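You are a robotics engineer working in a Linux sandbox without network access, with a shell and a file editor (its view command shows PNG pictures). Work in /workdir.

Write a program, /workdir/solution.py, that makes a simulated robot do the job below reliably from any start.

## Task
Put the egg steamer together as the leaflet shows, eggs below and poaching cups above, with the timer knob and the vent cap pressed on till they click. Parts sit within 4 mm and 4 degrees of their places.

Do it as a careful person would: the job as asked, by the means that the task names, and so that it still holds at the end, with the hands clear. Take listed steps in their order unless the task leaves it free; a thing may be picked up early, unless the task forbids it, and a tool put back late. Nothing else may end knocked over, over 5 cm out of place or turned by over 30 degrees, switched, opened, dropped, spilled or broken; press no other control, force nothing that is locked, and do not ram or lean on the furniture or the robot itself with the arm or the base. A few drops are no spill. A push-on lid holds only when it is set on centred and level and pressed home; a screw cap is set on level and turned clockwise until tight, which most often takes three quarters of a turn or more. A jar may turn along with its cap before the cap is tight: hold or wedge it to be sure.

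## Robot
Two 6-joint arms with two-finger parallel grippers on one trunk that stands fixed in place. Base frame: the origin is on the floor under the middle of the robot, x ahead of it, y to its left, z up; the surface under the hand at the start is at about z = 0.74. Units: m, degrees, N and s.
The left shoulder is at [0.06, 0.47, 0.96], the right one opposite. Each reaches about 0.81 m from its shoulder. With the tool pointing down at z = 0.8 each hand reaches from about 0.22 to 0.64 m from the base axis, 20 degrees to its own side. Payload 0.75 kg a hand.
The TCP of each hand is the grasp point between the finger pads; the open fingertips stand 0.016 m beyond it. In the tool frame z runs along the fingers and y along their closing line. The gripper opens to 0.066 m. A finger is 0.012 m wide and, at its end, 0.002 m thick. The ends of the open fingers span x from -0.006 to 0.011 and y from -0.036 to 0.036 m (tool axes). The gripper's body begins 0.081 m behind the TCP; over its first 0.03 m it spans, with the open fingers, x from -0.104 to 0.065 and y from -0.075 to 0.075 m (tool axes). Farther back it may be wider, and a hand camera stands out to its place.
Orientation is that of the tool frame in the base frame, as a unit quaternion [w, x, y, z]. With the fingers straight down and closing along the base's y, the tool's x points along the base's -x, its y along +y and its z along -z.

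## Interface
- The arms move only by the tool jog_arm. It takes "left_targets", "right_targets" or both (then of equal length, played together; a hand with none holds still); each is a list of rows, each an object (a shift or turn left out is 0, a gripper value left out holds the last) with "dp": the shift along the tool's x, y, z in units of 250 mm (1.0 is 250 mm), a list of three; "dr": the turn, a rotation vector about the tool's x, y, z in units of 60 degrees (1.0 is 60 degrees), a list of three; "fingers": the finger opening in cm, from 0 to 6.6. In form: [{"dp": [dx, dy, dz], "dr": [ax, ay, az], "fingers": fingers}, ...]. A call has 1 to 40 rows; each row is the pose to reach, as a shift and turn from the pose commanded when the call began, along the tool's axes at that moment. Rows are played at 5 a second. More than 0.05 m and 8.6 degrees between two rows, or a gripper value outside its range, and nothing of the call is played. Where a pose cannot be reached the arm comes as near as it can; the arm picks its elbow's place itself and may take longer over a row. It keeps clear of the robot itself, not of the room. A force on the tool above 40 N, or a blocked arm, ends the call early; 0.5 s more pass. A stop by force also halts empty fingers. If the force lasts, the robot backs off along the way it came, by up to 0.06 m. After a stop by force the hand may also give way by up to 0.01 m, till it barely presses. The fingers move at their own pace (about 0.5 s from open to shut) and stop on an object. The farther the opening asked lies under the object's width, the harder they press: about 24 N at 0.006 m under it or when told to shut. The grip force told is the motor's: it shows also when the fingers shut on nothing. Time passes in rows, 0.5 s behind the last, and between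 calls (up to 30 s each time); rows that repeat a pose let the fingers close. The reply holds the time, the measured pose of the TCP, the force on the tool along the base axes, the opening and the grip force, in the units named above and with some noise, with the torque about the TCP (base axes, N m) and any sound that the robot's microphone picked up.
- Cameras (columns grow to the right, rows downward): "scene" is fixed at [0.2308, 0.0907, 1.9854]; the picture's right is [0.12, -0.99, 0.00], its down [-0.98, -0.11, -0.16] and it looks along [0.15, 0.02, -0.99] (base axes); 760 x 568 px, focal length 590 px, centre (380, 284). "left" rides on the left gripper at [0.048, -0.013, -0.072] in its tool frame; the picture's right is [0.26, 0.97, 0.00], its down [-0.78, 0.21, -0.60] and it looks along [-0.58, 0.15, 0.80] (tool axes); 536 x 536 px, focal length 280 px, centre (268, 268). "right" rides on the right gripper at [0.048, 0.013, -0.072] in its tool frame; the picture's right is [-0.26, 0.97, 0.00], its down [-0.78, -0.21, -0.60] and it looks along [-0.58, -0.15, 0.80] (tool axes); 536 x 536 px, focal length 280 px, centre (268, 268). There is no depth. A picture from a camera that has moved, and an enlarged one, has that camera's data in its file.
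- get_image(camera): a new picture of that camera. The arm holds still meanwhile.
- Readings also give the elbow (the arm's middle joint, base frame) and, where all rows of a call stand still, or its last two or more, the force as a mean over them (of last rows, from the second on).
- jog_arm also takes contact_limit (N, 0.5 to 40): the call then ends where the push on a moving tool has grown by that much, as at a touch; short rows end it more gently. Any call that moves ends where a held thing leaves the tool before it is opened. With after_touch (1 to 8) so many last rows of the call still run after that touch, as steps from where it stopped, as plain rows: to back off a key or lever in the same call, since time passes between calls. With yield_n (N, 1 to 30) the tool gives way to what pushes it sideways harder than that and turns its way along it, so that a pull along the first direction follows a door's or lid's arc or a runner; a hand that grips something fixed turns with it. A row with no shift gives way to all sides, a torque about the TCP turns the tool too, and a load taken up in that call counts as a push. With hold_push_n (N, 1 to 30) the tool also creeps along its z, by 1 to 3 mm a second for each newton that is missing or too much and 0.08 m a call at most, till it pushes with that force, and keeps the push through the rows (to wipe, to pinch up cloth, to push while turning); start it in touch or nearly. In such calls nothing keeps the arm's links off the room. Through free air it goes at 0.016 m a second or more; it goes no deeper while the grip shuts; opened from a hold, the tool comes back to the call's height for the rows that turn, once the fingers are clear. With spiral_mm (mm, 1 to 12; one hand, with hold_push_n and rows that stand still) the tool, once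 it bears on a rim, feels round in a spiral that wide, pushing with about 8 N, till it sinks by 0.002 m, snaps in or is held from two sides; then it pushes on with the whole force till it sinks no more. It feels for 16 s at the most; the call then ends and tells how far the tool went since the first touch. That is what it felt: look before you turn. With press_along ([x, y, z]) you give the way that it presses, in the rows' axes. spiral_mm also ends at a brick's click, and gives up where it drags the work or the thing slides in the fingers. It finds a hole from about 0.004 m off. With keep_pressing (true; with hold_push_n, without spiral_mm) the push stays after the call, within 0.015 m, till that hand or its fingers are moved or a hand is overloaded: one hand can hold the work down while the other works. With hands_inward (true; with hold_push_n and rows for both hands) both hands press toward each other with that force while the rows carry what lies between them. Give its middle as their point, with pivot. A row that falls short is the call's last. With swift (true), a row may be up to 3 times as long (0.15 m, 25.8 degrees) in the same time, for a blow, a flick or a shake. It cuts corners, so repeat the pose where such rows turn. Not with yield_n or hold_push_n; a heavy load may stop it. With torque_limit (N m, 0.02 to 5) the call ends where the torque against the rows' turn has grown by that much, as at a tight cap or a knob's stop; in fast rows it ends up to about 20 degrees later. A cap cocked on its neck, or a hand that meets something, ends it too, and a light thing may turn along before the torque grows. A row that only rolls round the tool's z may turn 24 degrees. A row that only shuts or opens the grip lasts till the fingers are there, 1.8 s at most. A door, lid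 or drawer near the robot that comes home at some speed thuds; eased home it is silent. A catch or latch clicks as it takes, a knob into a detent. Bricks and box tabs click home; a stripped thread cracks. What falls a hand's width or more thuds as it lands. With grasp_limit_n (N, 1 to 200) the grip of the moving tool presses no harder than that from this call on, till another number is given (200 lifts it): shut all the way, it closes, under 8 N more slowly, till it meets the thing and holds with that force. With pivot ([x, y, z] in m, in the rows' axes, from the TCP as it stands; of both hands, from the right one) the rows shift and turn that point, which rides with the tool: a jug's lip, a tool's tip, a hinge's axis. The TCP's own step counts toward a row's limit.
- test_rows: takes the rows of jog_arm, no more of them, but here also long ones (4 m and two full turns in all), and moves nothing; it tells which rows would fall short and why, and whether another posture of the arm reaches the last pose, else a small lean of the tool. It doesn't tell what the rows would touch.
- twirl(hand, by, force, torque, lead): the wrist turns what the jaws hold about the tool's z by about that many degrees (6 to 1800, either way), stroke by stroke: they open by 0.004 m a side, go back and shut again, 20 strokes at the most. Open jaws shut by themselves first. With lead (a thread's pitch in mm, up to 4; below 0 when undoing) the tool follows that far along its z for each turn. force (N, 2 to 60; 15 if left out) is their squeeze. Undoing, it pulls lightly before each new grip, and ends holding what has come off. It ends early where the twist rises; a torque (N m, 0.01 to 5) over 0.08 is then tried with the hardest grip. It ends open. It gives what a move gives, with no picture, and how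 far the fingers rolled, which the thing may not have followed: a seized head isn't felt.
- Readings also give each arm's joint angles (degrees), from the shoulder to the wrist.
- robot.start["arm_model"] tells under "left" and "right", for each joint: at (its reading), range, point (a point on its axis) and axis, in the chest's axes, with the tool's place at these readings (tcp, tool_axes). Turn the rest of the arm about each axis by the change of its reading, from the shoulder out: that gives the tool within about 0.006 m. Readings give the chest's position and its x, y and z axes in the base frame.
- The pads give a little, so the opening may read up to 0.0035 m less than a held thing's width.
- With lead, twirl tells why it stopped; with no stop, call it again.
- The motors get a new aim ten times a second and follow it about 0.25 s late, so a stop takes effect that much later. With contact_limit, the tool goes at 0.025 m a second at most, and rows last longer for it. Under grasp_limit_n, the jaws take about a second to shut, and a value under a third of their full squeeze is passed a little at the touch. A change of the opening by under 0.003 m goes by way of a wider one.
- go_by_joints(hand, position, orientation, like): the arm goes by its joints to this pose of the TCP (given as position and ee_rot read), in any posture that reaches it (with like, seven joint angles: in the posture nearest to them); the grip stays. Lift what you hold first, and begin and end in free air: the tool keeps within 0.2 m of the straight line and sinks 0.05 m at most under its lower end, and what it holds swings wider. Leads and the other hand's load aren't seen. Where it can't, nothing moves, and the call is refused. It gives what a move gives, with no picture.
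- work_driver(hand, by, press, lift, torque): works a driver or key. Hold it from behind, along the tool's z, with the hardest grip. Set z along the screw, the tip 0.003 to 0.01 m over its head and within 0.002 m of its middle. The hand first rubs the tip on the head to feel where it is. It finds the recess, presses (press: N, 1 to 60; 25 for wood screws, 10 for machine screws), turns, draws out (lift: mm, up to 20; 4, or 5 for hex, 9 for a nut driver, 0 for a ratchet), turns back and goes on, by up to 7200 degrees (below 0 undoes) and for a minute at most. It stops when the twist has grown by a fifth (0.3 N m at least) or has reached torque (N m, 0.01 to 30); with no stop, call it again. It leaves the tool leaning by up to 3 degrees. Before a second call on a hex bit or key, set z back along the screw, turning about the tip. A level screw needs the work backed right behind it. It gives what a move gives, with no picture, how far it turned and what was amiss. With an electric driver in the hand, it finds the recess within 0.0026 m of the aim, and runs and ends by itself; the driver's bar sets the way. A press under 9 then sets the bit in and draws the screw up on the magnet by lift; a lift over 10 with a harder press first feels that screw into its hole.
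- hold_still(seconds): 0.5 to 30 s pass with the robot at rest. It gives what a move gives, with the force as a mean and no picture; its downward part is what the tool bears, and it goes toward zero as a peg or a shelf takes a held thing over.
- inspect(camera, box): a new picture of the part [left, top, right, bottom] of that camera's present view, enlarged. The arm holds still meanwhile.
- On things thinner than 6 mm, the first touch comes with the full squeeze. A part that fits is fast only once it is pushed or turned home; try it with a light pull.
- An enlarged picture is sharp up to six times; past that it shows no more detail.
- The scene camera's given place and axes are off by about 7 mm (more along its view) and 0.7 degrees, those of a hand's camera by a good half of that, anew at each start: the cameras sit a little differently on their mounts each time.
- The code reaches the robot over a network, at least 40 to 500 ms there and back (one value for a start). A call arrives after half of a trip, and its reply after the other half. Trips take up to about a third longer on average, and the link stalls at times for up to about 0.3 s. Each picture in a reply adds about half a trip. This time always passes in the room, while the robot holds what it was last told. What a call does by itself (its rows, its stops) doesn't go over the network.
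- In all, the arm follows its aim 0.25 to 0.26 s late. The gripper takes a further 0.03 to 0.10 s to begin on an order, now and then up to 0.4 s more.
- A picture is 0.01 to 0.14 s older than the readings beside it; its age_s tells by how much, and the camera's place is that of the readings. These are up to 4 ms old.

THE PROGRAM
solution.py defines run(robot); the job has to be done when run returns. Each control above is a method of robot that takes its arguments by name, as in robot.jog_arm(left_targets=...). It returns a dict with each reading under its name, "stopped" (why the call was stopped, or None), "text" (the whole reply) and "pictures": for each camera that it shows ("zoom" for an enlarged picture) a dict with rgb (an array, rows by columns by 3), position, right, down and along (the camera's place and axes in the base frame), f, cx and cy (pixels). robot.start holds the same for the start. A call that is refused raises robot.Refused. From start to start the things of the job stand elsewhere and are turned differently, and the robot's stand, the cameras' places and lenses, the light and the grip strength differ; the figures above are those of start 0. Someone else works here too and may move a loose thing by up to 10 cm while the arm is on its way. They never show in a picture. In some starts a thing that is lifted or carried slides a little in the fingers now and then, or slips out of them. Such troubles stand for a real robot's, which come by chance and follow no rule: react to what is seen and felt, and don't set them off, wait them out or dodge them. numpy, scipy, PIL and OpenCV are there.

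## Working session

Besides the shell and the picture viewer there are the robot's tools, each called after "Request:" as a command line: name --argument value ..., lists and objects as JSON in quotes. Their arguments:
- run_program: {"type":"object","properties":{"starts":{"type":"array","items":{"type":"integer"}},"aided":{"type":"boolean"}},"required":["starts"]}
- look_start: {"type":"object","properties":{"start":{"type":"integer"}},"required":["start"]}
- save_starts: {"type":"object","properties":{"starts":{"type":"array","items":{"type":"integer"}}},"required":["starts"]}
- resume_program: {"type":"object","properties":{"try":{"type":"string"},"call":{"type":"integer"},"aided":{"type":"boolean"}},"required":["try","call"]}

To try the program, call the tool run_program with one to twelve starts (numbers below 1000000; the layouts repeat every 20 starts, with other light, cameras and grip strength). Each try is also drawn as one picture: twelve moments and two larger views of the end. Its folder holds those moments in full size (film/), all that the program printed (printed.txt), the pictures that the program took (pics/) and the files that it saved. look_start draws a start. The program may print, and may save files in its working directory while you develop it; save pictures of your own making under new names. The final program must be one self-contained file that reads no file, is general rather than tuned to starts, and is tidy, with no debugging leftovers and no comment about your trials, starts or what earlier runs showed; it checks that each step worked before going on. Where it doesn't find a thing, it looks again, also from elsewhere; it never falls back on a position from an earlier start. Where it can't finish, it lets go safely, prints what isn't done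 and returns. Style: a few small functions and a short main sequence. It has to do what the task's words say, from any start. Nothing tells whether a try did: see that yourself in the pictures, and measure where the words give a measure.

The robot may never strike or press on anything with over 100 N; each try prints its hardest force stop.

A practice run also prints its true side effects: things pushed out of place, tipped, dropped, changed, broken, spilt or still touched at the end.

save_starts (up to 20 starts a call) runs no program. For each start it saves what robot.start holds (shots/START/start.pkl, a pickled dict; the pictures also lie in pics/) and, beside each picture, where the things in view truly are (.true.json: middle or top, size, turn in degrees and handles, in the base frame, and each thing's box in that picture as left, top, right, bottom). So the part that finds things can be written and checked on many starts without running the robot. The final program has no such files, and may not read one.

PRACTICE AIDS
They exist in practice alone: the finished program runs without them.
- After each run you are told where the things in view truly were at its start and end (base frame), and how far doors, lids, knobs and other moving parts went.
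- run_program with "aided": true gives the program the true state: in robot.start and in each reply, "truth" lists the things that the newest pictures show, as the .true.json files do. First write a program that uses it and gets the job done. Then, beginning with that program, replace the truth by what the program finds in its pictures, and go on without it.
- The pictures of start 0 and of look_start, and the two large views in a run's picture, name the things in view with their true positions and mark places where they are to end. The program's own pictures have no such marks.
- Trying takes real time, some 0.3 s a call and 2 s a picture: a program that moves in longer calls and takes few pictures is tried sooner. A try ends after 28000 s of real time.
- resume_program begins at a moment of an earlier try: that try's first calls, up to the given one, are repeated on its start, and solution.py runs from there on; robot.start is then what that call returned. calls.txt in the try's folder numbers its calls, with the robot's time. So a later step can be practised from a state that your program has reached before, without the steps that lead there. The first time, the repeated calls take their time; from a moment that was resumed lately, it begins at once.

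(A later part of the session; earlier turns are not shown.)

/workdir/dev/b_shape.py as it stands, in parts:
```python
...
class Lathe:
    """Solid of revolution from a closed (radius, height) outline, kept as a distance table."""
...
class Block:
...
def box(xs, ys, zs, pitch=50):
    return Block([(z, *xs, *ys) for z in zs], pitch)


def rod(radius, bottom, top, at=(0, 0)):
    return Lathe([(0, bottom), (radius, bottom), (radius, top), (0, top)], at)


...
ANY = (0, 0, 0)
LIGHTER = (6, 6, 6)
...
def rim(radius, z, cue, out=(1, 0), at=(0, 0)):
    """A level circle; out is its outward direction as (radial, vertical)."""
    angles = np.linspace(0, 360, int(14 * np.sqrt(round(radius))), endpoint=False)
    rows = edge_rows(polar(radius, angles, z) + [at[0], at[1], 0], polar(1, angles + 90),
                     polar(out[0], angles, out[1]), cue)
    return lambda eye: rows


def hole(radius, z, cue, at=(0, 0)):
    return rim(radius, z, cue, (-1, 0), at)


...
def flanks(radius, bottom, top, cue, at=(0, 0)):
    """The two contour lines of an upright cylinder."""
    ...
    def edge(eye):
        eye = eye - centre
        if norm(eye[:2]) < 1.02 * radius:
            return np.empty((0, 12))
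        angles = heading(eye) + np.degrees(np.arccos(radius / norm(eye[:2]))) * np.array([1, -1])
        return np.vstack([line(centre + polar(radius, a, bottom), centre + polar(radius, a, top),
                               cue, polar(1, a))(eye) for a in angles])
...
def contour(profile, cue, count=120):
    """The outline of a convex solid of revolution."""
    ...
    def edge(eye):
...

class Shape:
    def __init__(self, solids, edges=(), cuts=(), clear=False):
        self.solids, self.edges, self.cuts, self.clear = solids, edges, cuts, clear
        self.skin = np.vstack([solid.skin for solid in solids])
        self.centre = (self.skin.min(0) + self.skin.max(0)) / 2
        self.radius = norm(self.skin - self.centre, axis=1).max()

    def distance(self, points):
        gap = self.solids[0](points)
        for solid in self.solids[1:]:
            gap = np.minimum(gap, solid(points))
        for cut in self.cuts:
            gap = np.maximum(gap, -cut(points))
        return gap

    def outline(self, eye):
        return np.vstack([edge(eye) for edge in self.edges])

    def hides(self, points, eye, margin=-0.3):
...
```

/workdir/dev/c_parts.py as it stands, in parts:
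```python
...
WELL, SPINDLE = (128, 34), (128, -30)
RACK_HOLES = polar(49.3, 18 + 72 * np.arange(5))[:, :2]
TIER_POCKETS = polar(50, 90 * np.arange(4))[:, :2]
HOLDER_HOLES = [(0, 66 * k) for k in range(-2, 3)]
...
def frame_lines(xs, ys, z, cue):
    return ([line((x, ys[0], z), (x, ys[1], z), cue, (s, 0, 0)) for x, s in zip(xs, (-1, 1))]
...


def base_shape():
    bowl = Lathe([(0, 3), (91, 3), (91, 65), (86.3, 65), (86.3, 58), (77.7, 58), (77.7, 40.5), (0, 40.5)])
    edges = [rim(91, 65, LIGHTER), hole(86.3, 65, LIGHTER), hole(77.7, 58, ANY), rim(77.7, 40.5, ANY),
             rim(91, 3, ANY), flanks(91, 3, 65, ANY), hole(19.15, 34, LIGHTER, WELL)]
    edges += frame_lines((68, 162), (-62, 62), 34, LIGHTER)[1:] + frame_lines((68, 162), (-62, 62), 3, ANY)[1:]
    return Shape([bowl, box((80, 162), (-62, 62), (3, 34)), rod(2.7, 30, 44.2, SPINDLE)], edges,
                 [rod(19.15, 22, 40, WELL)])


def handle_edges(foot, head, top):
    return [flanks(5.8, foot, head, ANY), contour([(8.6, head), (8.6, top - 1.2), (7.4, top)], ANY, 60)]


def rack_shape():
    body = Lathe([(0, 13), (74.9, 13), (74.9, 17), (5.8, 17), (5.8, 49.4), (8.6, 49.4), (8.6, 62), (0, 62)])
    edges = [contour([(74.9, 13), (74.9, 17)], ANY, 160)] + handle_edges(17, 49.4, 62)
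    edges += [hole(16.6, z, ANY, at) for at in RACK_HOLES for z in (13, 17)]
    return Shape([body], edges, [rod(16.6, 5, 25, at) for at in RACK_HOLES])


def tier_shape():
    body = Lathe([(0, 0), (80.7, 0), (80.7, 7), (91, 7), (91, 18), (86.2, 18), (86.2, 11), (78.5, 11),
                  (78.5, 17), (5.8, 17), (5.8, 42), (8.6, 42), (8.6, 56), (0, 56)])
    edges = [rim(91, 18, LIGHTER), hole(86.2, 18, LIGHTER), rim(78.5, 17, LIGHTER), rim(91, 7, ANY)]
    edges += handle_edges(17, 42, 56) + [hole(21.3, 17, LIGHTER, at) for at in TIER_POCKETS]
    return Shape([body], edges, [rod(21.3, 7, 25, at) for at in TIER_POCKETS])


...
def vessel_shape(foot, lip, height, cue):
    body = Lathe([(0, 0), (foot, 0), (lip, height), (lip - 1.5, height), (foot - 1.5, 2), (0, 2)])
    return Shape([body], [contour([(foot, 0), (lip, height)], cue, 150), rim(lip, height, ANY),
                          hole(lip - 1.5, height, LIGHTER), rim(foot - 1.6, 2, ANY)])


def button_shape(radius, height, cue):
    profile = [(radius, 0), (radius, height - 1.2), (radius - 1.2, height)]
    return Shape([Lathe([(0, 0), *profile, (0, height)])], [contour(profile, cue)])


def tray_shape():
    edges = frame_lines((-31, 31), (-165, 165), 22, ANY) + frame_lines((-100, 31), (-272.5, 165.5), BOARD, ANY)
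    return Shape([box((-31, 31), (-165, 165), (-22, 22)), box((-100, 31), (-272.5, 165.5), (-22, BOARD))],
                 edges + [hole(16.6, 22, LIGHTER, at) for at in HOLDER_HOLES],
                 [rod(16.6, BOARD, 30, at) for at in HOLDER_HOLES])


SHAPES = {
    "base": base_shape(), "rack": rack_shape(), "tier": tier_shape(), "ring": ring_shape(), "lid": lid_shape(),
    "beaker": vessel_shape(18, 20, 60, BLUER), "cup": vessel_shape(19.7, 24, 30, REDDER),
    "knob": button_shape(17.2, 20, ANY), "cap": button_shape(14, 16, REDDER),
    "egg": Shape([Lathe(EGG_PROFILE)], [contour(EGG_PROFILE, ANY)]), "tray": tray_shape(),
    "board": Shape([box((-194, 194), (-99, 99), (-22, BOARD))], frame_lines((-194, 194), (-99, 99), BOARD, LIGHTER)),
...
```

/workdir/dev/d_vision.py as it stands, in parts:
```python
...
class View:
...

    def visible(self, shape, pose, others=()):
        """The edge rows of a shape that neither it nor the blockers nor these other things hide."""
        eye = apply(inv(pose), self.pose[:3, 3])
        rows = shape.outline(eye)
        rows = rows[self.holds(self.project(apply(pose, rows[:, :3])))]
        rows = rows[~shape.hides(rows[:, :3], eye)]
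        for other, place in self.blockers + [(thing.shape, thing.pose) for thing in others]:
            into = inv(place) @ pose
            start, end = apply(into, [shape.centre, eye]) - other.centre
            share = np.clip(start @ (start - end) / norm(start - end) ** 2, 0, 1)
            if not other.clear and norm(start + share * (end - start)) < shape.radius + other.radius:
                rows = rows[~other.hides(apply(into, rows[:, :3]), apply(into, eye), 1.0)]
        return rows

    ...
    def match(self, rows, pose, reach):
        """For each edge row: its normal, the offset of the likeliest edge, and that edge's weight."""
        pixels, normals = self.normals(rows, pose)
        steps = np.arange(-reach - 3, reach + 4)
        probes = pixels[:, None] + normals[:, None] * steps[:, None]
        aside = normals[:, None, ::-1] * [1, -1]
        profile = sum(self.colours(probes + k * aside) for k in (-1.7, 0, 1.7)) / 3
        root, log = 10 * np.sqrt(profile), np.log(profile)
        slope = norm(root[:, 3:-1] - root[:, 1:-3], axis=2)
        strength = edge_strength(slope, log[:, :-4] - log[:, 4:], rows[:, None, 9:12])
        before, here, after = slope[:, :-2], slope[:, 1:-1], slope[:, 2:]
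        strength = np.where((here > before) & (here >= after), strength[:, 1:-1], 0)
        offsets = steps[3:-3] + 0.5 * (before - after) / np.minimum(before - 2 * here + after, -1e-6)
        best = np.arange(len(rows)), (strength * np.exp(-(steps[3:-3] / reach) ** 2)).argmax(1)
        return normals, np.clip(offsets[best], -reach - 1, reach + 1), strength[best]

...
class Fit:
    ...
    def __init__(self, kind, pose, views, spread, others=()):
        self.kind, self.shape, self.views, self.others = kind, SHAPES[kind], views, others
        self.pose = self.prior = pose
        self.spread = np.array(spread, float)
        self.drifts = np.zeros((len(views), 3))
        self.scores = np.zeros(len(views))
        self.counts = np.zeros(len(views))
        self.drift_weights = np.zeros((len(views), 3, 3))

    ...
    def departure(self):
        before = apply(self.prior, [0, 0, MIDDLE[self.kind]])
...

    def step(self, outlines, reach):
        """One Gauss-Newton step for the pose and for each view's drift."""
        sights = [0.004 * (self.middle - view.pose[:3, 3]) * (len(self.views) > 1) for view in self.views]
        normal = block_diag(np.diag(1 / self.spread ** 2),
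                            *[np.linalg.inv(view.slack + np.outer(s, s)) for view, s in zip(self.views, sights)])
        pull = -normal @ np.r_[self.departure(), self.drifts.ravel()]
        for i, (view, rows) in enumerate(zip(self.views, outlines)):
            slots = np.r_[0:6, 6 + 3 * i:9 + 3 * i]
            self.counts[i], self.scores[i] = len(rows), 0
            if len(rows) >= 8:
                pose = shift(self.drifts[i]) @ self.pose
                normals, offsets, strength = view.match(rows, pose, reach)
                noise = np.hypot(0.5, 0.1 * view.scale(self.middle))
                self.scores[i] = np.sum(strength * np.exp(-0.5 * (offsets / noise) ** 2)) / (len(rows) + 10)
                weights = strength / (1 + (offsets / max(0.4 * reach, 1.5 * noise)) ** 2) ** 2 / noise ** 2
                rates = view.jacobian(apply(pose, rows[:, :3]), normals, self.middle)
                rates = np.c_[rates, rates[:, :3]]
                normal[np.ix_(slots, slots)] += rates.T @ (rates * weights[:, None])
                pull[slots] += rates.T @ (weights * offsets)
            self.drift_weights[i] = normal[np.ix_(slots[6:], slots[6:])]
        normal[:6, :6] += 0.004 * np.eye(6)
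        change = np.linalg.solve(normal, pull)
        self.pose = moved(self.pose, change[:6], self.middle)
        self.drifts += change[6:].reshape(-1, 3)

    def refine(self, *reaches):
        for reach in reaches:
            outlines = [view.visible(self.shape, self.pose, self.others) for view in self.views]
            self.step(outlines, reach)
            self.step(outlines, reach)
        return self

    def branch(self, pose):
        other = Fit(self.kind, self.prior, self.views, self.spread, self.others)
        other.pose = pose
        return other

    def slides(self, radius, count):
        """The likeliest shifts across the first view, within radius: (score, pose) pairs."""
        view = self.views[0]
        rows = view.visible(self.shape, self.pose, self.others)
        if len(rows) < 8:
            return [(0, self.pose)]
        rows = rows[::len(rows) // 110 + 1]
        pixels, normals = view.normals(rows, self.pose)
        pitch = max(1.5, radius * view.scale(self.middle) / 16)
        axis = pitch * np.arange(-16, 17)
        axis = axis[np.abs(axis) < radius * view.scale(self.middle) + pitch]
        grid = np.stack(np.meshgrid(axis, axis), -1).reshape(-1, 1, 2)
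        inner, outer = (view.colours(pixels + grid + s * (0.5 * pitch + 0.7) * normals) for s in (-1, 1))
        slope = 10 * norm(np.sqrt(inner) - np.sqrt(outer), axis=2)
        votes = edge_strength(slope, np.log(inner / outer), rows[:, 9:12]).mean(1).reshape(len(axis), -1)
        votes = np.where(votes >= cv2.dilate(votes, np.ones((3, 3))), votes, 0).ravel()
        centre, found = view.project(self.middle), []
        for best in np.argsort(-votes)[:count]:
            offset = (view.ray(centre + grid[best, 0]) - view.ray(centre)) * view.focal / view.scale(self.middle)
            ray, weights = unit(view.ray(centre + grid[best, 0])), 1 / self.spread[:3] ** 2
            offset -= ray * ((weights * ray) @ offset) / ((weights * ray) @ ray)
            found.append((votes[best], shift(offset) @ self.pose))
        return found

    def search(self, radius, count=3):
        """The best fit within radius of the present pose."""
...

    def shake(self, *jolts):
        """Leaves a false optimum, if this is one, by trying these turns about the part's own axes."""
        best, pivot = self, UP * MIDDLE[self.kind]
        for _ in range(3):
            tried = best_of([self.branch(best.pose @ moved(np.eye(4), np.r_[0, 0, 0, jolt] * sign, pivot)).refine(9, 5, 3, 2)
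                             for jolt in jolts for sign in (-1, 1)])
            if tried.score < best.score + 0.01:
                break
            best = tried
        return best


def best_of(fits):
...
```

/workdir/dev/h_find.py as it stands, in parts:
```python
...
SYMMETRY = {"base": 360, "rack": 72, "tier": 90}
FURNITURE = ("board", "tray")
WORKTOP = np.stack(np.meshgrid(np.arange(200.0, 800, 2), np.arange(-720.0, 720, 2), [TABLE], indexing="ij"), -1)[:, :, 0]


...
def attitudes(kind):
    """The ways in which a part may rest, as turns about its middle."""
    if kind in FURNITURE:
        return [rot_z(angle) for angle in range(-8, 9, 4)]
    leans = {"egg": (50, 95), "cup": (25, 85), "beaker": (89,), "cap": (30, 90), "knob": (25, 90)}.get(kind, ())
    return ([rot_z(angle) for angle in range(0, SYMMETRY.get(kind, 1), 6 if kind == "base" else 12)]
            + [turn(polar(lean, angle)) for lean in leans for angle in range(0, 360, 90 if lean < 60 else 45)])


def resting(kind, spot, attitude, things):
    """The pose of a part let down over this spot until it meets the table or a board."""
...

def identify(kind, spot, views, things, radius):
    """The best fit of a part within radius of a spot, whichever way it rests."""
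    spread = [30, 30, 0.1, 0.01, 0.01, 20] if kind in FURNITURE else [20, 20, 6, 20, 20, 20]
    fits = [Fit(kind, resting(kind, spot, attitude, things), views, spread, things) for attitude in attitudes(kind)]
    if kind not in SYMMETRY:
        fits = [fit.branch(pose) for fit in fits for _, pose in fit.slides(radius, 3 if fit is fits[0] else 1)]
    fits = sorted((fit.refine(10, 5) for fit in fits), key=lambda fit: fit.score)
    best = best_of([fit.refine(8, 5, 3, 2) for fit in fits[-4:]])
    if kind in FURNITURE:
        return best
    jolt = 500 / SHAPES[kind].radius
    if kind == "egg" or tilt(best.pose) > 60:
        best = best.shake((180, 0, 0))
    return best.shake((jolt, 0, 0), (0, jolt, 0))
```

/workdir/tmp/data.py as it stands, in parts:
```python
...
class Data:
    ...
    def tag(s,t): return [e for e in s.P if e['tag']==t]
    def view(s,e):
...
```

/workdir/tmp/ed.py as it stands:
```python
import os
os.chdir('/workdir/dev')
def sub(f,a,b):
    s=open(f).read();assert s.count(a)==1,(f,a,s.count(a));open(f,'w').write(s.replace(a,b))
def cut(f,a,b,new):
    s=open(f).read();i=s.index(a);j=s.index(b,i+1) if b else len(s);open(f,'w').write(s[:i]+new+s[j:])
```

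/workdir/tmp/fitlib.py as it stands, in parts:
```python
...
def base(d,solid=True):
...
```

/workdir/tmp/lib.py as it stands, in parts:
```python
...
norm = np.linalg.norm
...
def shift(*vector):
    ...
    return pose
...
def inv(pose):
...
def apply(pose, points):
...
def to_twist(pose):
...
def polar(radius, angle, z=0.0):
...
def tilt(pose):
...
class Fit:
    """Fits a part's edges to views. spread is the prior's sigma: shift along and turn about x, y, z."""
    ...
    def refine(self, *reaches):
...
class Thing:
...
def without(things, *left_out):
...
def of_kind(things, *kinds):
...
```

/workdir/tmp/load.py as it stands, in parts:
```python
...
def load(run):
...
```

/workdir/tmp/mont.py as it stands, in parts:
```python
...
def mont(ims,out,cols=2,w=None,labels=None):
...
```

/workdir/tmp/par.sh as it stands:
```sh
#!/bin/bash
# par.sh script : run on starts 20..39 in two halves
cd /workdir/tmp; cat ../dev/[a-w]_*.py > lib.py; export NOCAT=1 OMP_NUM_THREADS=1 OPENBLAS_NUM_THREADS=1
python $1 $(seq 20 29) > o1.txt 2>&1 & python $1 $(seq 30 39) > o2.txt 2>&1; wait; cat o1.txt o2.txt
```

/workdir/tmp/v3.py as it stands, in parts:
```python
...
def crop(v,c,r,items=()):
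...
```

```bash
cd /workdir/tmp; cat > v5.py <<'E'
from data import *
from v3 import crop
ims=[];lab=[]
for a in sys.argv[1:]:
    n,kind,i=a.split(':');n=int(n);i=int(i);d=Data(n);F=pickle.load(open(f'fine{n}.pkl','rb'));things=[Thing(*f) for f in F]
    t=[t for t in d.truth if t['kind']==kind][i];me=of_kind(things,kind)[i]
    V=[d.view(e) for e in d.tag('part') if e['of']['centre']==t['centre']]
    for v in V: v.slack=np.eye(3)
    f=Fit(kind,me.pose,V,[20]*6,without(things,me)).refine(3,2)
    for k in range(3):
        v=V[min(k,len(V)-1)];ims.append(crop(v,t['c'],SHAPES[kind].radius+14,[(kind,shift(f.drifts[min(k,len(V)-1)])@f.pose)]));lab.append(a+' %d'%(100*f.scores[min(k,len(V)-1)]))
mont(ims,'a.png',6,250,lab)
E
rm a.png; python v5.py 20:cup:1 26:cup:0 26:cup:2 32:cup:0 38:cup:0 20:cap:0 27:egg:0 27:egg:4
```

```text
(no output)
```

View /workdir/tmp/a.png

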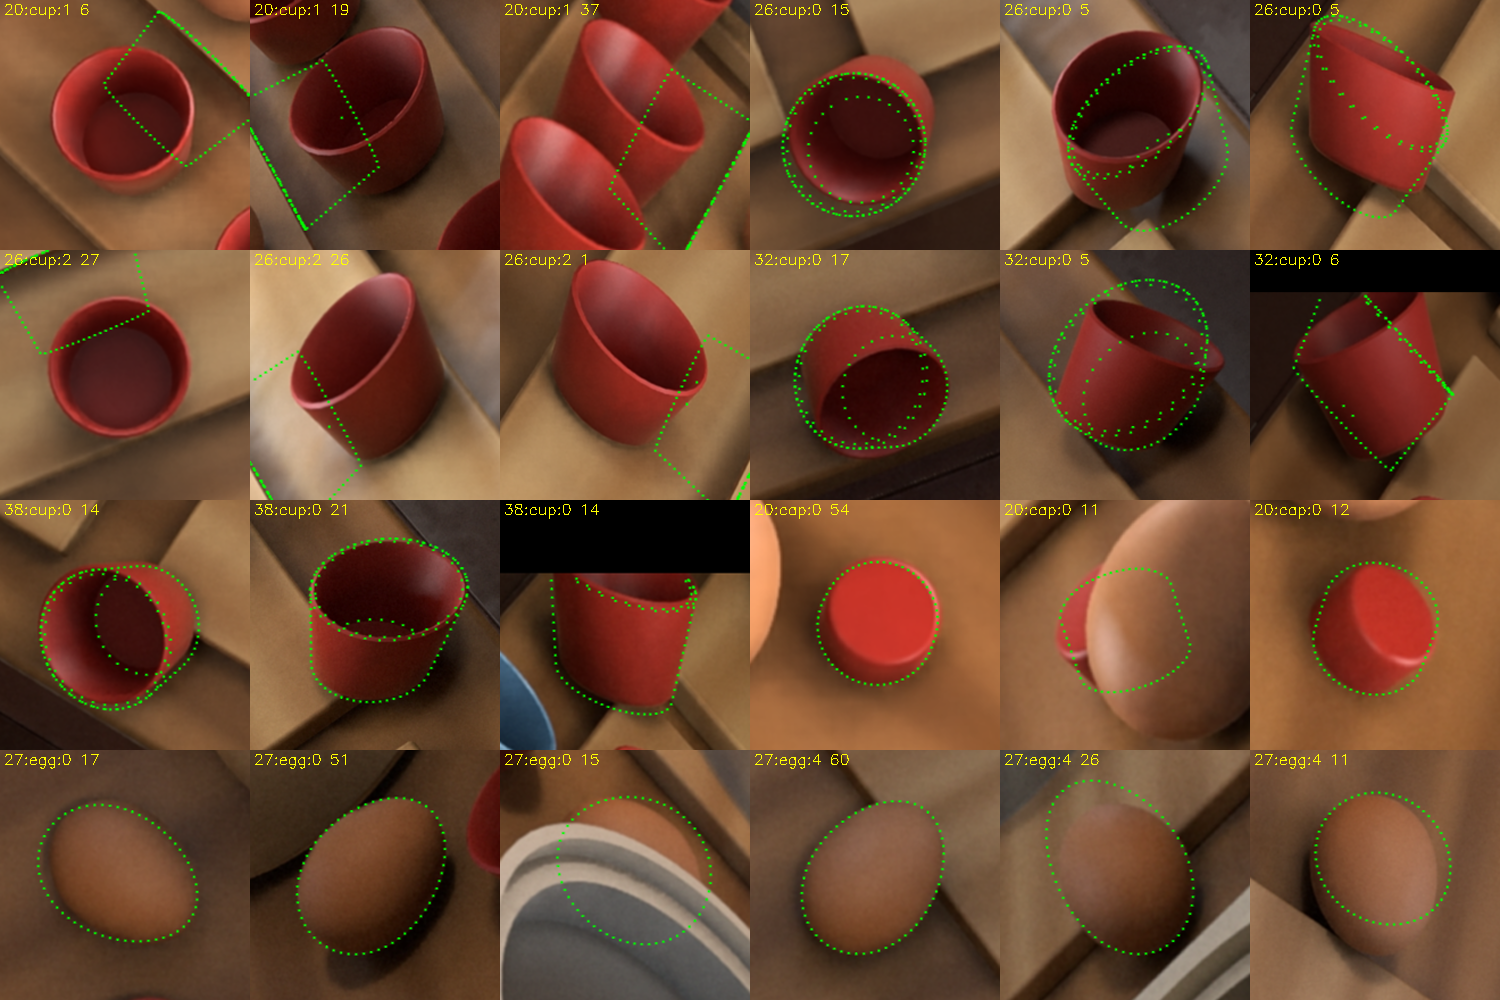

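```bash
cd /workdir/tmp; cat > e1.py <<'E'
from ed import *
f='b_shape.py'
sub(f,'''class Shape:
    def __init__(self, solids, edges=(), cuts=(), clear=False):
        self.solids, self.edges, self.cuts, self.clear = solids, edges, cuts, clear
''','''class Shape:
    """Solids less cuts, with the bold edges that find it in a picture and the details that pin it down."""

    def __init__(self, solids, edges=(), details=(), cuts=(), clear=False):
        self.solids, self.edges, self.details, self.cuts, self.clear = solids, edges, details, cuts, clear
''')
sub(f,'''    def outline(self, eye):
        return np.vstack([edge(eye) for edge in self.edges])
''','''    def outline(self, eye, rough):
        return np.vstack([edge(eye) for edge in (self.edges if rough else [*self.edges, *self.details])])
''')
f='c_parts.py'
cut(f,'    edges = [rim(91, 65','def handle_edges','''    edges = [rim(91, 65, LIGHTER), hole(86.3, 65, LIGHTER), hole(77.7, 58, ANY), rim(77.7, 40.5, ANY),
             rim(91, 3, ANY), flanks(91, 3, 65, ANY)]
    details = frame_lines((68, 162), (-62, 62), 34, LIGHTER)[1:] + frame_lines((68, 162), (-62, 62), 3, ANY)[1:]
    return Shape([bowl, box((80, 162), (-62, 62), (3, 34)), rod(2.7, 30, 44.2, SPINDLE)], edges,
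                 details + [hole(19.15, 34, LIGHTER, WELL)], [rod(19.15, 22, 40, WELL)])


''')
cut(f,'    edges = [contour([(74.9','def tier_shape','''    details = handle_edges(17, 49.4, 62) + [hole(16.6, z, ANY, at) for at in RACK_HOLES for z in (13, 17)]
    return Shape([body, Lathe([(66, 0), (72, 0), (72, 14), (66, 14)], solid=False)],
                 [contour([(74.9, 13), (74.9, 17)], ANY, 160)], details, [rod(16.6, -5, 25, at) for at in RACK_HOLES])


'''.replace(', Lathe([(66, 0), (72, 0), (72, 14), (66, 14)], solid=False)',', *[rod(3, 0, 14, at[:2]) for at in polar(64, 54 + 72 * np.arange(5))]'))
sub(f,'''    edges += handle_edges(17, 42, 56) + [hole(21.3, 17, LIGHTER, at) for at in TIER_POCKETS]
    return Shape([body], edges, [''','''    details = handle_edges(17, 42, 56) + [hole(21.3, 17, LIGHTER, at) for at in TIER_POCKETS]
    return Shape([body], edges, details, [''')
cut(f,'    return Shape([body], [contour([(foot','def button','''    return Shape([body], [contour([(foot, 0), (lip, height)], cue, 150)], [hole(lip - 1.5, height, LIGHTER)])


''')
sub(f,'[contour(profile, cue)])','[contour(profile, cue)], [rim(radius - 0.4, height - 0.4, ANY)])')
sub(f,'edges + [hole(16.6, 22, LIGHTER, at) for at in HOLDER_HOLES],\n                 [rod','edges + [hole(16.6, 22, LIGHTER, at) for at in HOLDER_HOLES],\n                 cuts=[rod')
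f='d_vision.py'
sub(f,'def visible(self, shape, pose, others=()):','def visible(self, shape, pose, others=(), rough=False):')
sub(f,'shape.outline(eye)','shape.outline(eye, rough)')
sub(f,'''        steps = np.arange(-reach - 3, reach + 4)
''','''        stride = max(reach / 10, 1)
        steps = stride * np.arange(-min(reach, 10) - 3, min(reach, 10) + 4)
''')
sub(f,'steps[3:-3] + 0.5 * (before','steps[3:-3] + 0.5 * stride * (before')
sub(f,'''        self.drifts = np.zeros((len(views), 3))
''','''        self.rough = False
        self.drifts = np.zeros((len(views), 3))
''')
sub(f,'outlines = [view.visible(self.shape, self.pose, self.others) for','outlines = [view.visible(self.shape, self.pose, self.others, self.rough) for')
sub(f,'rows = view.visible(self.shape, self.pose, self.others)\n','rows = view.visible(self.shape, self.pose, self.others, self.rough)\n')
sub(f,'''    def branch(self, pose):
        other = Fit(self.kind, self.prior, self.views, self.spread, self.others)
        other.pose = pose
''','''    def branch(self, pose, rough=None):
        other = Fit(self.kind, self.prior, self.views, self.spread, self.others)
        other.pose, other.rough = pose, self.rough if rough is None else rough
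''')
f='h_find.py'
cut(f,'def identify',None,'''def identify(kind, spot, views, things):
    """The best fit of a thing near a spot, whichever way it rests."""
    def starts(spot):
        spread = [30, 30, 0.1, 0.01, 0.01, 20] if kind in FURNITURE else [20, 20, 6, 20, 20, 20]
        return [Fit(kind, resting(kind, spot, attitude, things), views, spread, things) for attitude in attitudes(kind)]

    fits = starts(spot)
    if kind in FURNITURE:
        return best_of([fit.search(75) for fit in fits])
    if kind in LARGE:
        middle = fits[0].branch(fits[0].pose, rough=True).search(28).middle
        fits = sorted((fit.refine(12, 5) for fit in starts(middle)), key=lambda fit: fit.score)
        return best_of([fit.refine(10, 5, 3, 2) for fit in fits[-3:]]).shake((6, 0, 0), (0, 6, 0))
    fits = sorted((fit.branch(fit.pose, rough=True).refine(36, 20, 8) for fit in fits), key=lambda fit: fit.score)
    best = best_of([fit.refine(16, 8, 4, 2) for fit in fits[-3:]])
    if kind == "egg" or tilt(best.pose) > 60:
        best = best.shake((180, 0, 0))
    return best.branch(best.pose, rough=False).refine(3, 2)


''')
sub(f,'FURNITURE = ("board", "tray")\n','FURNITURE = ("board", "tray")\nLARGE = ("tier", "base", "rack", "lid", "ring")\n')
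sub(f,'range(0, 360, 90 if lean < 60 else 45)','range(0, 360, 90 if lean < 60 else 60)')
E
python e1.py; cat > t3.py <<'E'
from data import *
for n in map(int,sys.argv[1:]):
    d=Data(n);W=d.view(d.tag('whole')[0]);SP=pickle.load(open(f'spots{n}.pkl','rb'));t0=time.time()
    things=[Thing(k,p) for k,p in pickle.load(open(f'found{n}.pkl','rb')) if k in FURNITURE]
    f=identify('base',SP['base'][0],[d.view(d.tag('base')[0])],things);s='base %d %s'%(100*f.score,to_twist(inv(d.base.pose)@f.pose)[[5]]);things.append(d.base)
    things+=[Thing(k,resting(k,p,np.eye(4),things)) for k in SP for p in SP[k] if k!='base']
    for kind in ['tier','rack','lid','ring','beaker','cup','cap','egg']:
        s+=f' {kind}:'
        for t,spot,me in zip([t for t in d.truth if t['kind']==kind],SP[kind],of_kind(things,kind)):
            V=[d.view(e) for e in d.tag('part') if e['of']['centre']==t['centre']]
            for v in V: v.slack=np.eye(3)
            f=identify(kind,spot,V,without(things,me));me.pose=f.pose
            e=apply(f.pose,f.shape.centre)-t['c'];et=tilt(f.pose)-t['tilt'];s+=' %d'%(100*f.score)
            if norm(e)>4 or abs(et)>4: s+='(%s %d/%d)'%(e.round(),et,t['tilt'])
    print(n,s,round(time.time()-t0),flush=True)
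    pickle.dump([(t.kind,t.pose) for t in things],open(f'fine{n}.pkl','wb'))
E
./par.sh t3.py
```

```text
20 base 73 [-0.] tier: 73 rack: 59 lid: 43 ring: 26 beaker: 21 cup: 28 15 33 18 cap: 16([ 1. -2. -1.] 66/0) egg: 57 45 55 39 51 19
21 base 74 [-0.] tier: 76 rack: 56 lid: 47 ring: 25 beaker: 9 cup: 2([ 1. -8.  3.] -16/84) 17([ 0. -3. -2.] 6/0) 19([-0. -2. -2.] 5/0) 32 cap: 52 egg: 58 11([-1. -3. -2.] 20/0) 54 51 57 19
22 base 75 [-0.] tier: 77 rack: 57 lid: 43 ring: 22 beaker: 23([-0.  2. -4.] 1/0) cup: 11([ 3. -1. -0.] 80/0) 32 32 25 cap: 58 egg: 48 54 57 56 54 19
23 base 75 [-0.] tier: 77 rack: 64 lid: 43 ring: 23 beaker: 23 cup: 18 37 35 21 cap: 55 egg: 13 12([ 2. -3. -1.] 14/89) 12([0. 2. 4.] 1/0) 55 47 19
24 base 73 [-0.] tier: 76 rack: 60 lid: 44 ring: 26 beaker: 19 cup: 17 21 22 16 cap: 38 egg: 56 56 53 58 15([ 1. -1.  2.] 19/0) 19
25 base 75 [-0.] tier: 54 rack: 53 lid: 33 ring: 22 beaker: 13 cup: 15([-0.  1.  4.] 2/6) 6([3. 1. 4.] 0/0) 14([-0.  2.  4.] 2/0) 12([0. 3. 5.] 6/0) cap: 37 egg: 15([-3.  1.  3.] -3/87) 40 12 27 17([-1. -0. -2.] 5/0) 18
26 base 74 [-0.] tier: 71([-4.  2.  1.] 0/0) rack: 58 lid: 47([-4.  0. -1.] 0/0) ring: 23 beaker: 11 cup: 12 17 10([1. 0. 3.] 67/0) 8 cap: 12([-2. -0. -1.] 7/0) egg: 53 39 35 30([ 0.  1. -3.] 27/0) 39 19
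27 base 72 [-0.] tier: 74 rack: 46 lid: 37 ring: 27 beaker: 29 cup: 29 30 28 33 cap: 51 egg: 13([2. 2. 1.] 4/89) 24 60 48 52 19
28 base 73 [-0.] tier: 74 rack: 32 lid: 45 ring: 24 beaker: 21 cup: 5([-1. -8. -5.] -1/2) 32 20 21 cap: 57 egg: 39 45 53 44 56 20
29 base 77 [-0.] tier: 71 rack: 23 lid: 45 ring: 25 beaker: 31 cup: 23 29 22 21 cap: 45 egg: 56 47 51 53 52 19
30 base 75 [-0.] tier: 78 rack: 61 lid: 48 ring: 26 beaker: 6([ 0.  5. 10.] 87/0) cup: 17 29 15 16 cap: 35 egg: 46 59 60 36 41 19
31 base 62 [-123.6] tier: 77 rack: 62 lid: 43 ring: 24 beaker: 5([-1.  2. -2.] 106/0) cup: 25 26 22 19([-1.  2. -2.] 5/0) cap: 56 egg: 49 57 58 50 56 19
32 base 72 [-0.] tier: 71 rack: 42 lid: 45 ring: 23 beaker: 33 cup: 4([-4.  2.  1.] 28/56) 21([ 3. -3. -4.] 0/0) 13 20 cap: 39 egg: 10([ -2.  11. -15.] 19/89) 8([-1.  5.  6.] 2/0) 53 55 42 20
33 base 70 [-0.] tier: 74 rack: 56 lid: 43 ring: 27 beaker: 18 cup: 35 31 19 29 cap: 22 egg: 52 41 12([ 0. -2. -6.] 3/0) 18([-1.  2.  5.] 150/0) 38 19
34 base 76 [0.] tier: 79 rack: 62 lid: 45 ring: 29 beaker: 24 cup: 22 37 13 17 cap: 39 egg: 62 46 10([ 1. -2. -3.] 4/0) 49 62 19
35 base 76 [0.] tier: 74 rack: 64 lid: 45 ring: 28 beaker: 40 cup: 9([1. 1. 1.] 86/0) 24 20([-2. -3. -2.] 0/21) 17([ 1. -3. -1.] 9/0) cap: 8([ 5.  6. -9.] 4/0) egg: 50 45 56 10([-3. -4.  5.] 2/89) 42([ 1. -3.  0.] 4/0) 18
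36 base 74 [-0.] tier: 80 rack: 61 lid: 44 ring: 28 beaker: 45 cup: 36 23 31 17 cap: 48 egg: 41 50 62 59 56 19
37 base 75 [-0.] tier: 76 rack: 64 lid: 48 ring: 26 beaker: 17 cup: 32 29 39 25 cap: 64 egg: 61 48 50 56 45 19
38 base 75 [-0.] tier: 74 rack: 59 lid: 47 ring: 23 beaker: 39 cup: 13 31 23 20 cap: 39 egg: 57 43 59 54 48 19
39 base 75 [-0.] tier: 77 rack: 65 lid: 47 ring: 24 beaker: 21 cup: 18 22 16 23 cap: 33 egg: 47 58 44 35 44 19
```

```bash
cd /workdir/tmp; cat > e1.py <<'E'
from ed import *
f='d_vision.py'
sub(f,'''        normal = block_diag(np.diag(1 / self.spread ** 2),
                            *[np.linalg.inv(view.slack + np.outer(s, s)) for view, s in zip(self.views, sights)])
''','''        stiffness = (reach / 2) ** 3
        normal = block_diag(np.diag(1 / self.spread ** 2),
                            *[stiffness * np.linalg.inv(view.slack + np.outer(s, s)) for view, s in zip(self.views, sights)])
''')
f='h_find.py'
sub(f,'rough=False).refine(3, 2)','rough=False).refine(6, 3, 2)')
E
python e1.py; ./par.sh t3.py | sed 's/tier.*beaker/beaker/'
```

```text
20 base 73 [-0.] beaker: 35 cup: 24([-1. -2.  2.] 7/0) 28 38 26 cap: 45 egg: 57 49 56 52 57 16
21 base 74 [-0.] beaker: 43 cup: 40 34 34 37 cap: 47 egg: 57 56 56 55 59 16
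22 base 75 [-0.] beaker: 42 cup: 37 37 40 38 cap: 57 egg: 51 56 56 56 55 14
23 base 75 [-0.] beaker: 42 cup: 42 30 37 33 cap: 47 egg: 51 50 52 55 58 14
24 base 73 [-0.] beaker: 31 cup: 33 41 34 42 cap: 41 egg: 56 48 53 58 55 14
25 base 75 [-0.] beaker: 39 cup: 37 31([0. 0. 1.] 4/0) 30 39 cap: 41 egg: 44 50 32 38 39 14
26 base 74 [-0.] beaker: 17 cup: 15 19 25 24 cap: 34([-2. -0. -1.] 5/0) egg: 59 40 37 44 46 16
27 base 72 [-0.] beaker: 48 cup: 31 33 34 33 cap: 54 egg: 35 46 58 49 48 19
28 base 73 [-0.] beaker: 34 cup: 34 30 30 31 cap: 50 egg: 53 53 52 45 57 19
29 base 77 [-0.] beaker: 52 cup: 30 36 28 29 cap: 56 egg: 52 54 52 53 58 18
30 base 75 [-0.] beaker: 37 cup: 28 31 23 33 cap: 44 egg: 54 64 59 57 34 15
31 base 62 [-123.6] beaker: 42 cup: 33 31 29 21([-1.  1.  0.] 8/0) cap: 65 egg: 51 55 59 46 56 15
32 base 72 [-0.] beaker: 43 cup: 15([ 1.  3. -1.] 12/56) 34([ 3. -2. -4.] 0/0) 22 22 cap: 50 egg: 51 49 53 57 46 15
33 base 70 [-0.] beaker: 26 cup: 42 35 34 26 cap: 55 egg: 51 56 50 54 56 13
34 base 76 [0.] beaker: 38 cup: 42 29 26 31 cap: 53 egg: 64 52 50 54 61 14
35 base 76 [0.] beaker: 43 cup: 27 35 27([-2. -3. -1.] 0/21) 20([ 1. -3.  1.] 10/0) cap: 43([ 3. -0. -3.] 0/0) egg: 50 59 57 60 55 14
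36 base 74 [-0.] beaker: 48 cup: 38 45 32 29 cap: 48 egg: 50 55 63 59 57 16
37 base 75 [-0.] beaker: 32([ 0. -4.  0.] 7/0) cup: 46 35 46 42 cap: 59 egg: 61 48 53 58 46 19
38 base 75 [-0.] beaker: 45 cup: 37 32 32 29 cap: 49 egg: 57 60 58 60 40 18
39 base 75 [-0.] beaker: 34 cup: 21 24 32 36 cap: 22 egg: 51 64 52 58 55 18
```

```bash
cd /workdir/tmp; rm a.png; sed -i 's/refine(3,2)/refine(6,3,2)/' v5.py; python v5.py 20:cup:0 26:cup:0 26:beaker:0 32:cup:0 31:cup:3 39:cap:0
```

```text
(no output)
```

View /workdir/tmp/a.png

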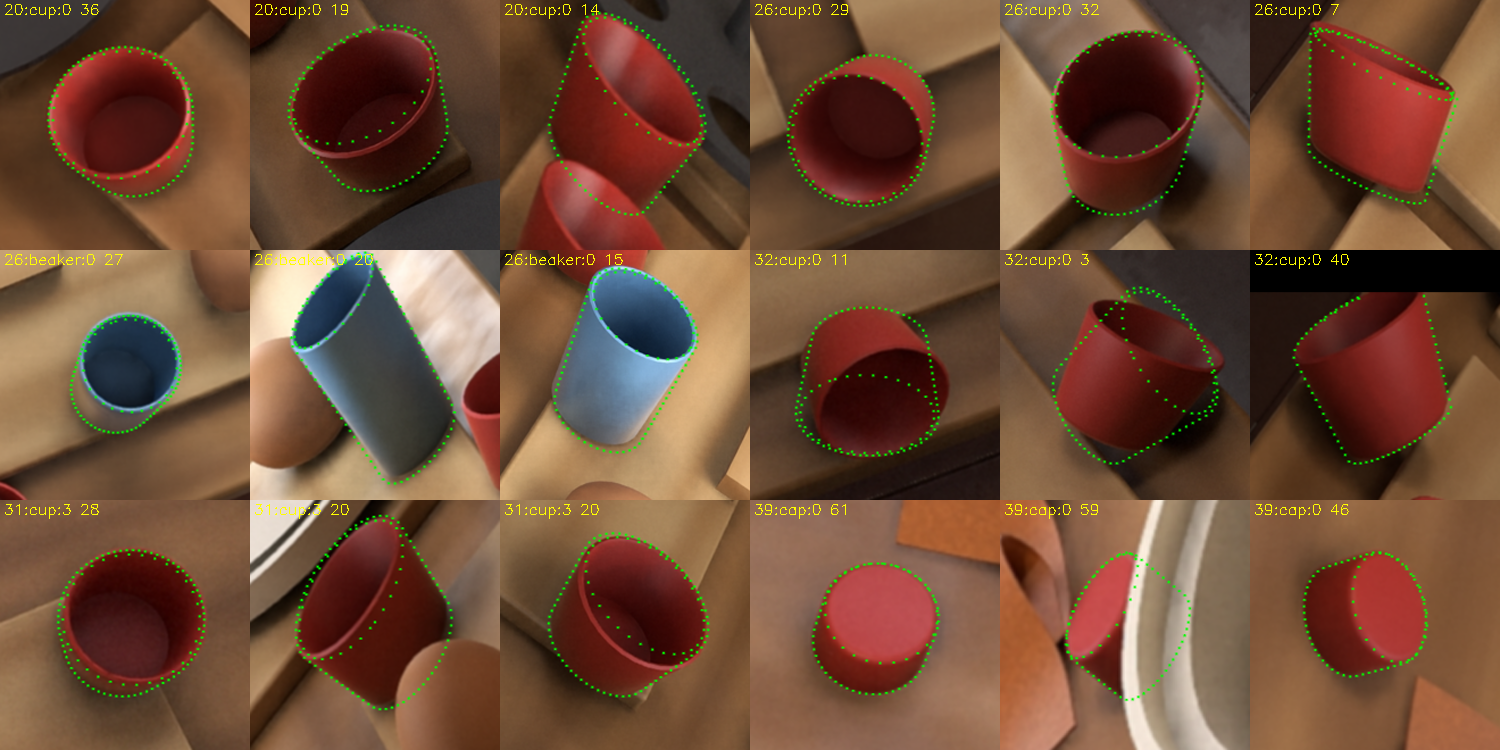

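```bash
cd /workdir/tmp; cat > e1.py <<'E'
from ed import *
f='c_parts.py'
sub(f,'''    return Shape([body], [contour([(foot, 0), (lip, height)], cue, 150)], [hole(lip - 1.5, height, LIGHTER)])
''','''    profile = [(foot - 1.4, 0), (foot + 0.1, 1.6), (lip, height - 0.7), (lip - 0.5, height)]
    return Shape([body], [contour(profile, cue, 130), hole(lip - 1.5, height - 0.2, LIGHTER)])
''')
f='h_find.py'
cut(f,'    fits = sorted((fit.branch(fit.pose, rough=True)',None,'''    fits = sorted((fit.branch(fit.pose, rough=True).refine(36, 20, 10) for fit in fits), key=lambda fit: fit.score)
    best = best_of([fit.branch(fit.pose, rough=False).refine(20, 12, 6, 4, 2) for fit in fits[-3:]])
    if kind == "egg" or tilt(best.pose) > 60:
        best = best.shake((180, 0, 0))
    return best.shake((15, 0, 0), (0, 15, 0)).refine(4, 2)


''')
f='d_vision.py'
sub(f,'.refine(9, 5, 3, 2)','.refine(12, 6, 4, 2)')
sub(f,'stiffness = (reach / 2) ** 3','stiffness = max(reach / 4, 1) ** 4')
sub(f,'np.exp(-0.5 * (offsets / noise) ** 2)','np.exp(-0.5 * (offsets / max(noise, 0.2 * reach)) ** 2)')
E
python e1.py; sed -i 's/norm(e)>4/norm(e)>5/; s/v.slack=np.eye(3)/v.slack=2*np.eye(3)/' t3.py; ./par.sh t3.py
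```

```text
20 base 73 [-0.] tier: 73 rack: 59 lid: 43 ring: 25 beaker: 33 cup: 28 16 27 38 cap: 11 egg: 59 49 47 48 42 16
21 base 74 [-0.] tier: 76 rack: 56 lid: 47 ring: 27 beaker: 51 cup: 34 46 45 37 cap: 58 egg: 57 54 56 29 61 16
22 base 75 [-0.] tier: 77 rack: 57 lid: 43 ring: 22 beaker: 34 cup: 35 45 47 40 cap: 57 egg: 45 58 57 56 56 14
23 base 75 [-0.] tier: 77 rack: 65 lid: 43 ring: 25 beaker: 53 cup: 47 48 39 44 cap: 58 egg: 52 47 53 50 52 16
24 base 73 [-0.] tier: 76 rack: 59 lid: 45 ring: 27 beaker: 44 cup: 40 48 38 47 cap: 45 egg: 54 55 51 58 55 16
25 base 75 [-0.] tier: 54 rack: 53 lid: 33 ring: 22 beaker: 39 cup: 45 36 41 33 cap: 36 egg: 45 50 52 38 45 16
26 base 74 [-0.] tier: 71 rack: 58 lid: 48 ring: 24 beaker: 27 cup: 37 9 24 28 cap: 56 egg: 61 55 51 56 56 16
27 base 72 [-0.] tier: 74 rack: 56 lid: 37 ring: 26 beaker: 48 cup: 25 41 42 37 cap: 44 egg: 40 45 60 49 53 17
28 base 73 [-0.] tier: 74 rack: 32 lid: 45 ring: 24 beaker: 39 cup: 40 36 23 26 cap: 39 egg: 52 51 52 49 58 17
29 base 77 [-0.] tier: 71 rack: 23 lid: 45 ring: 25 beaker: 48 cup: 33 41 34 38 cap: 57 egg: 49 54 53 53 59 15
30 base 75 [-0.] tier: 78 rack: 61 lid: 48 ring: 27 beaker: 52 cup: 31 38 32 20 cap: 34 egg: 49 51 61 59 63 15
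31 base 62 [-123.6] tier: 77 rack: 62 lid: 43 ring: 24 beaker: 32 cup: 41 30 33 39 cap: 59 egg: 46 58 58 53 56 15
32 base 72 [-0.] tier: 71 rack: 54 lid: 45 ring: 23 beaker: 40 cup: 33 37 37 39 cap: 46 egg: 51 49 53 56 46 15
33 base 70 [-0.] tier: 74 rack: 56 lid: 43 ring: 27 beaker: 32 cup: 27 31 46 46 cap: 56 egg: 52 57 50 54 53 14
34 base 76 [0.] tier: 79 rack: 62 lid: 45 ring: 29 beaker: 39 cup: 30 40 47 40 cap: 57 egg: 64 52 52 54 59 15
35 base 76 [0.] tier: 74 rack: 64 lid: 45 ring: 28 beaker: 50 cup: 37 47 49 41 cap: 38([ 4. -1. -5.] 1/0) egg: 51 59 56 48 55 15
36 base 74 [-0.] tier: 80 rack: 61 lid: 44 ring: 28 beaker: 52 cup: 37 47 47 40 cap: 49 egg: 47 56 60 59 56 17
37 base 75 [-0.] tier: 76 rack: 64 lid: 47 ring: 25 beaker: 33 cup: 52 42 53 50 cap: 60 egg: 58 43 55 59 46 16
38 base 75 [-0.] tier: 74 rack: 59 lid: 48 ring: 25 beaker: 62 cup: 29 45 32 41 cap: 30 egg: 58 57 59 62 50 17
39 base 75 [-0.] tier: 77 rack: 65 lid: 47 ring: 28 beaker: 40 cup: 34 50 24 51 cap: 61 egg: 49 65 52 56 56 16
```

```bash
cd /workdir/tmp; cat > e1.py <<'E'
from ed import *
f='d_vision.py'
cut(f,'        stiffness = max','        for i, (view, rows)','''        normal = block_diag(np.diag(1 / self.spread ** 2),
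                            *[np.linalg.inv(view.slack + np.outer(s, s)) for view, s in zip(self.views, sights)])
        pull = -normal @ np.r_[self.departure(), self.drifts.ravel()]
        normal[6:, 6:] *= (reach / 2) ** 3
''')
sub(f,'''        other.pose, other.rough = pose, self.rough if rough is None else rough
''','''        other.pose, other.drifts = pose, self.drifts.copy()
        other.rough = self.rough if rough is None else rough
''')
sub(f,'tried = best_of([self.branch(best.pose','tried = best_of([best.branch(best.pose')
E
python e1.py; ./par.sh t3.py | grep -E "^(20|25|26|27|28|29|30|31)"; cat > v6.py <<'E'
from data import *
d=Data(31);SP=pickle.load(open(f'spots31.pkl','rb'));v=d.view(d.tag('base')[0])
f=Fit('base',resting('base',SP['base'][0],np.eye(4),[]),[v],[20,20,6,20,20,20]);f=f.branch(f.pose,True).search(28);print(f.score,to_twist(inv(d.base.pose)@f.pose),f.middle-d.base.middle)
print([int(100*Fit('base',resting('base',f.middle,a,[]),[v],[20,20,6,20,20,20]).refine(12,5).score) for a in attitudes('base')])
E
python v6.py; rm a.png; python v5.py 28:rack:0 29:rack:0 25:tier:0 25:lid:0
```

```text
20 base 73 [-0.] tier: 73 rack: 59 lid: 43 ring: 27 beaker: 47 cup: 19([-0.  4. -4.] 0/0) 38 42 25 cap: 38 egg: 58 49 45 48 54 16
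25 base 75 [-0.] tier: 54 rack: 53 lid: 33 ring: 22 beaker: 43 cup: 45 25([2. 2. 5.] 6/0) 40 44 cap: 22 egg: 45 49 52 37 46 16
26 base 74 [-0.] tier: 71 rack: 58 lid: 48 ring: 28 beaker: 52 cup: 22 38 28 36 cap: 51 egg: 60 54 53 56 60 15
27 base 72 [-0.] tier: 74 rack: 42 lid: 37 ring: 27 beaker: 38 cup: 31 44 32 25 cap: 57 egg: 41 47 55 47 52 17
28 base 73 [-0.] tier: 74 rack: 59 lid: 45 ring: 24 beaker: 31 cup: 37 45 37 36 cap: 49 egg: 53 52 52 48 53 18
29 base 77 [-0.] tier: 71 rack: 23 lid: 45 ring: 25 beaker: 47 cup: 34 40 29 33 cap: 50 egg: 53 53 52 55 59 16
30 base 75 [-0.] tier: 78 rack: 61 lid: 48 ring: 27 beaker: 56 cup: 49 42 40 34 cap: 49 egg: 52 60 61 59 55 15
31 base 62 [-123.6] tier: 77 rack: 62 lid: 43 ring: 24 beaker: 50 cup: 40 26 27 23 cap: 67 egg: 52 53 59 50 55 15
0.6919655658571509 [ 0.  -0.   0.  -0.  -0.  82.6] [-0. -0.  0.]
[56, 56, 56, 56, 56, 55, 55, 56, 55, 55, 55, 55, 55, 55, 55, 54, 54, 56, 56, 58, 60, 61, 63, 64, 65, 67, 66, 64, 62, 62, 61, 60, 58, 57, 57, 55, 54, 54, 55, 56, 55, 55, 55, 55, 56, 57, 59, 56, 56, 56, 56, 55, 56, 56, 56, 57, 57, 56, 57, 57]
```

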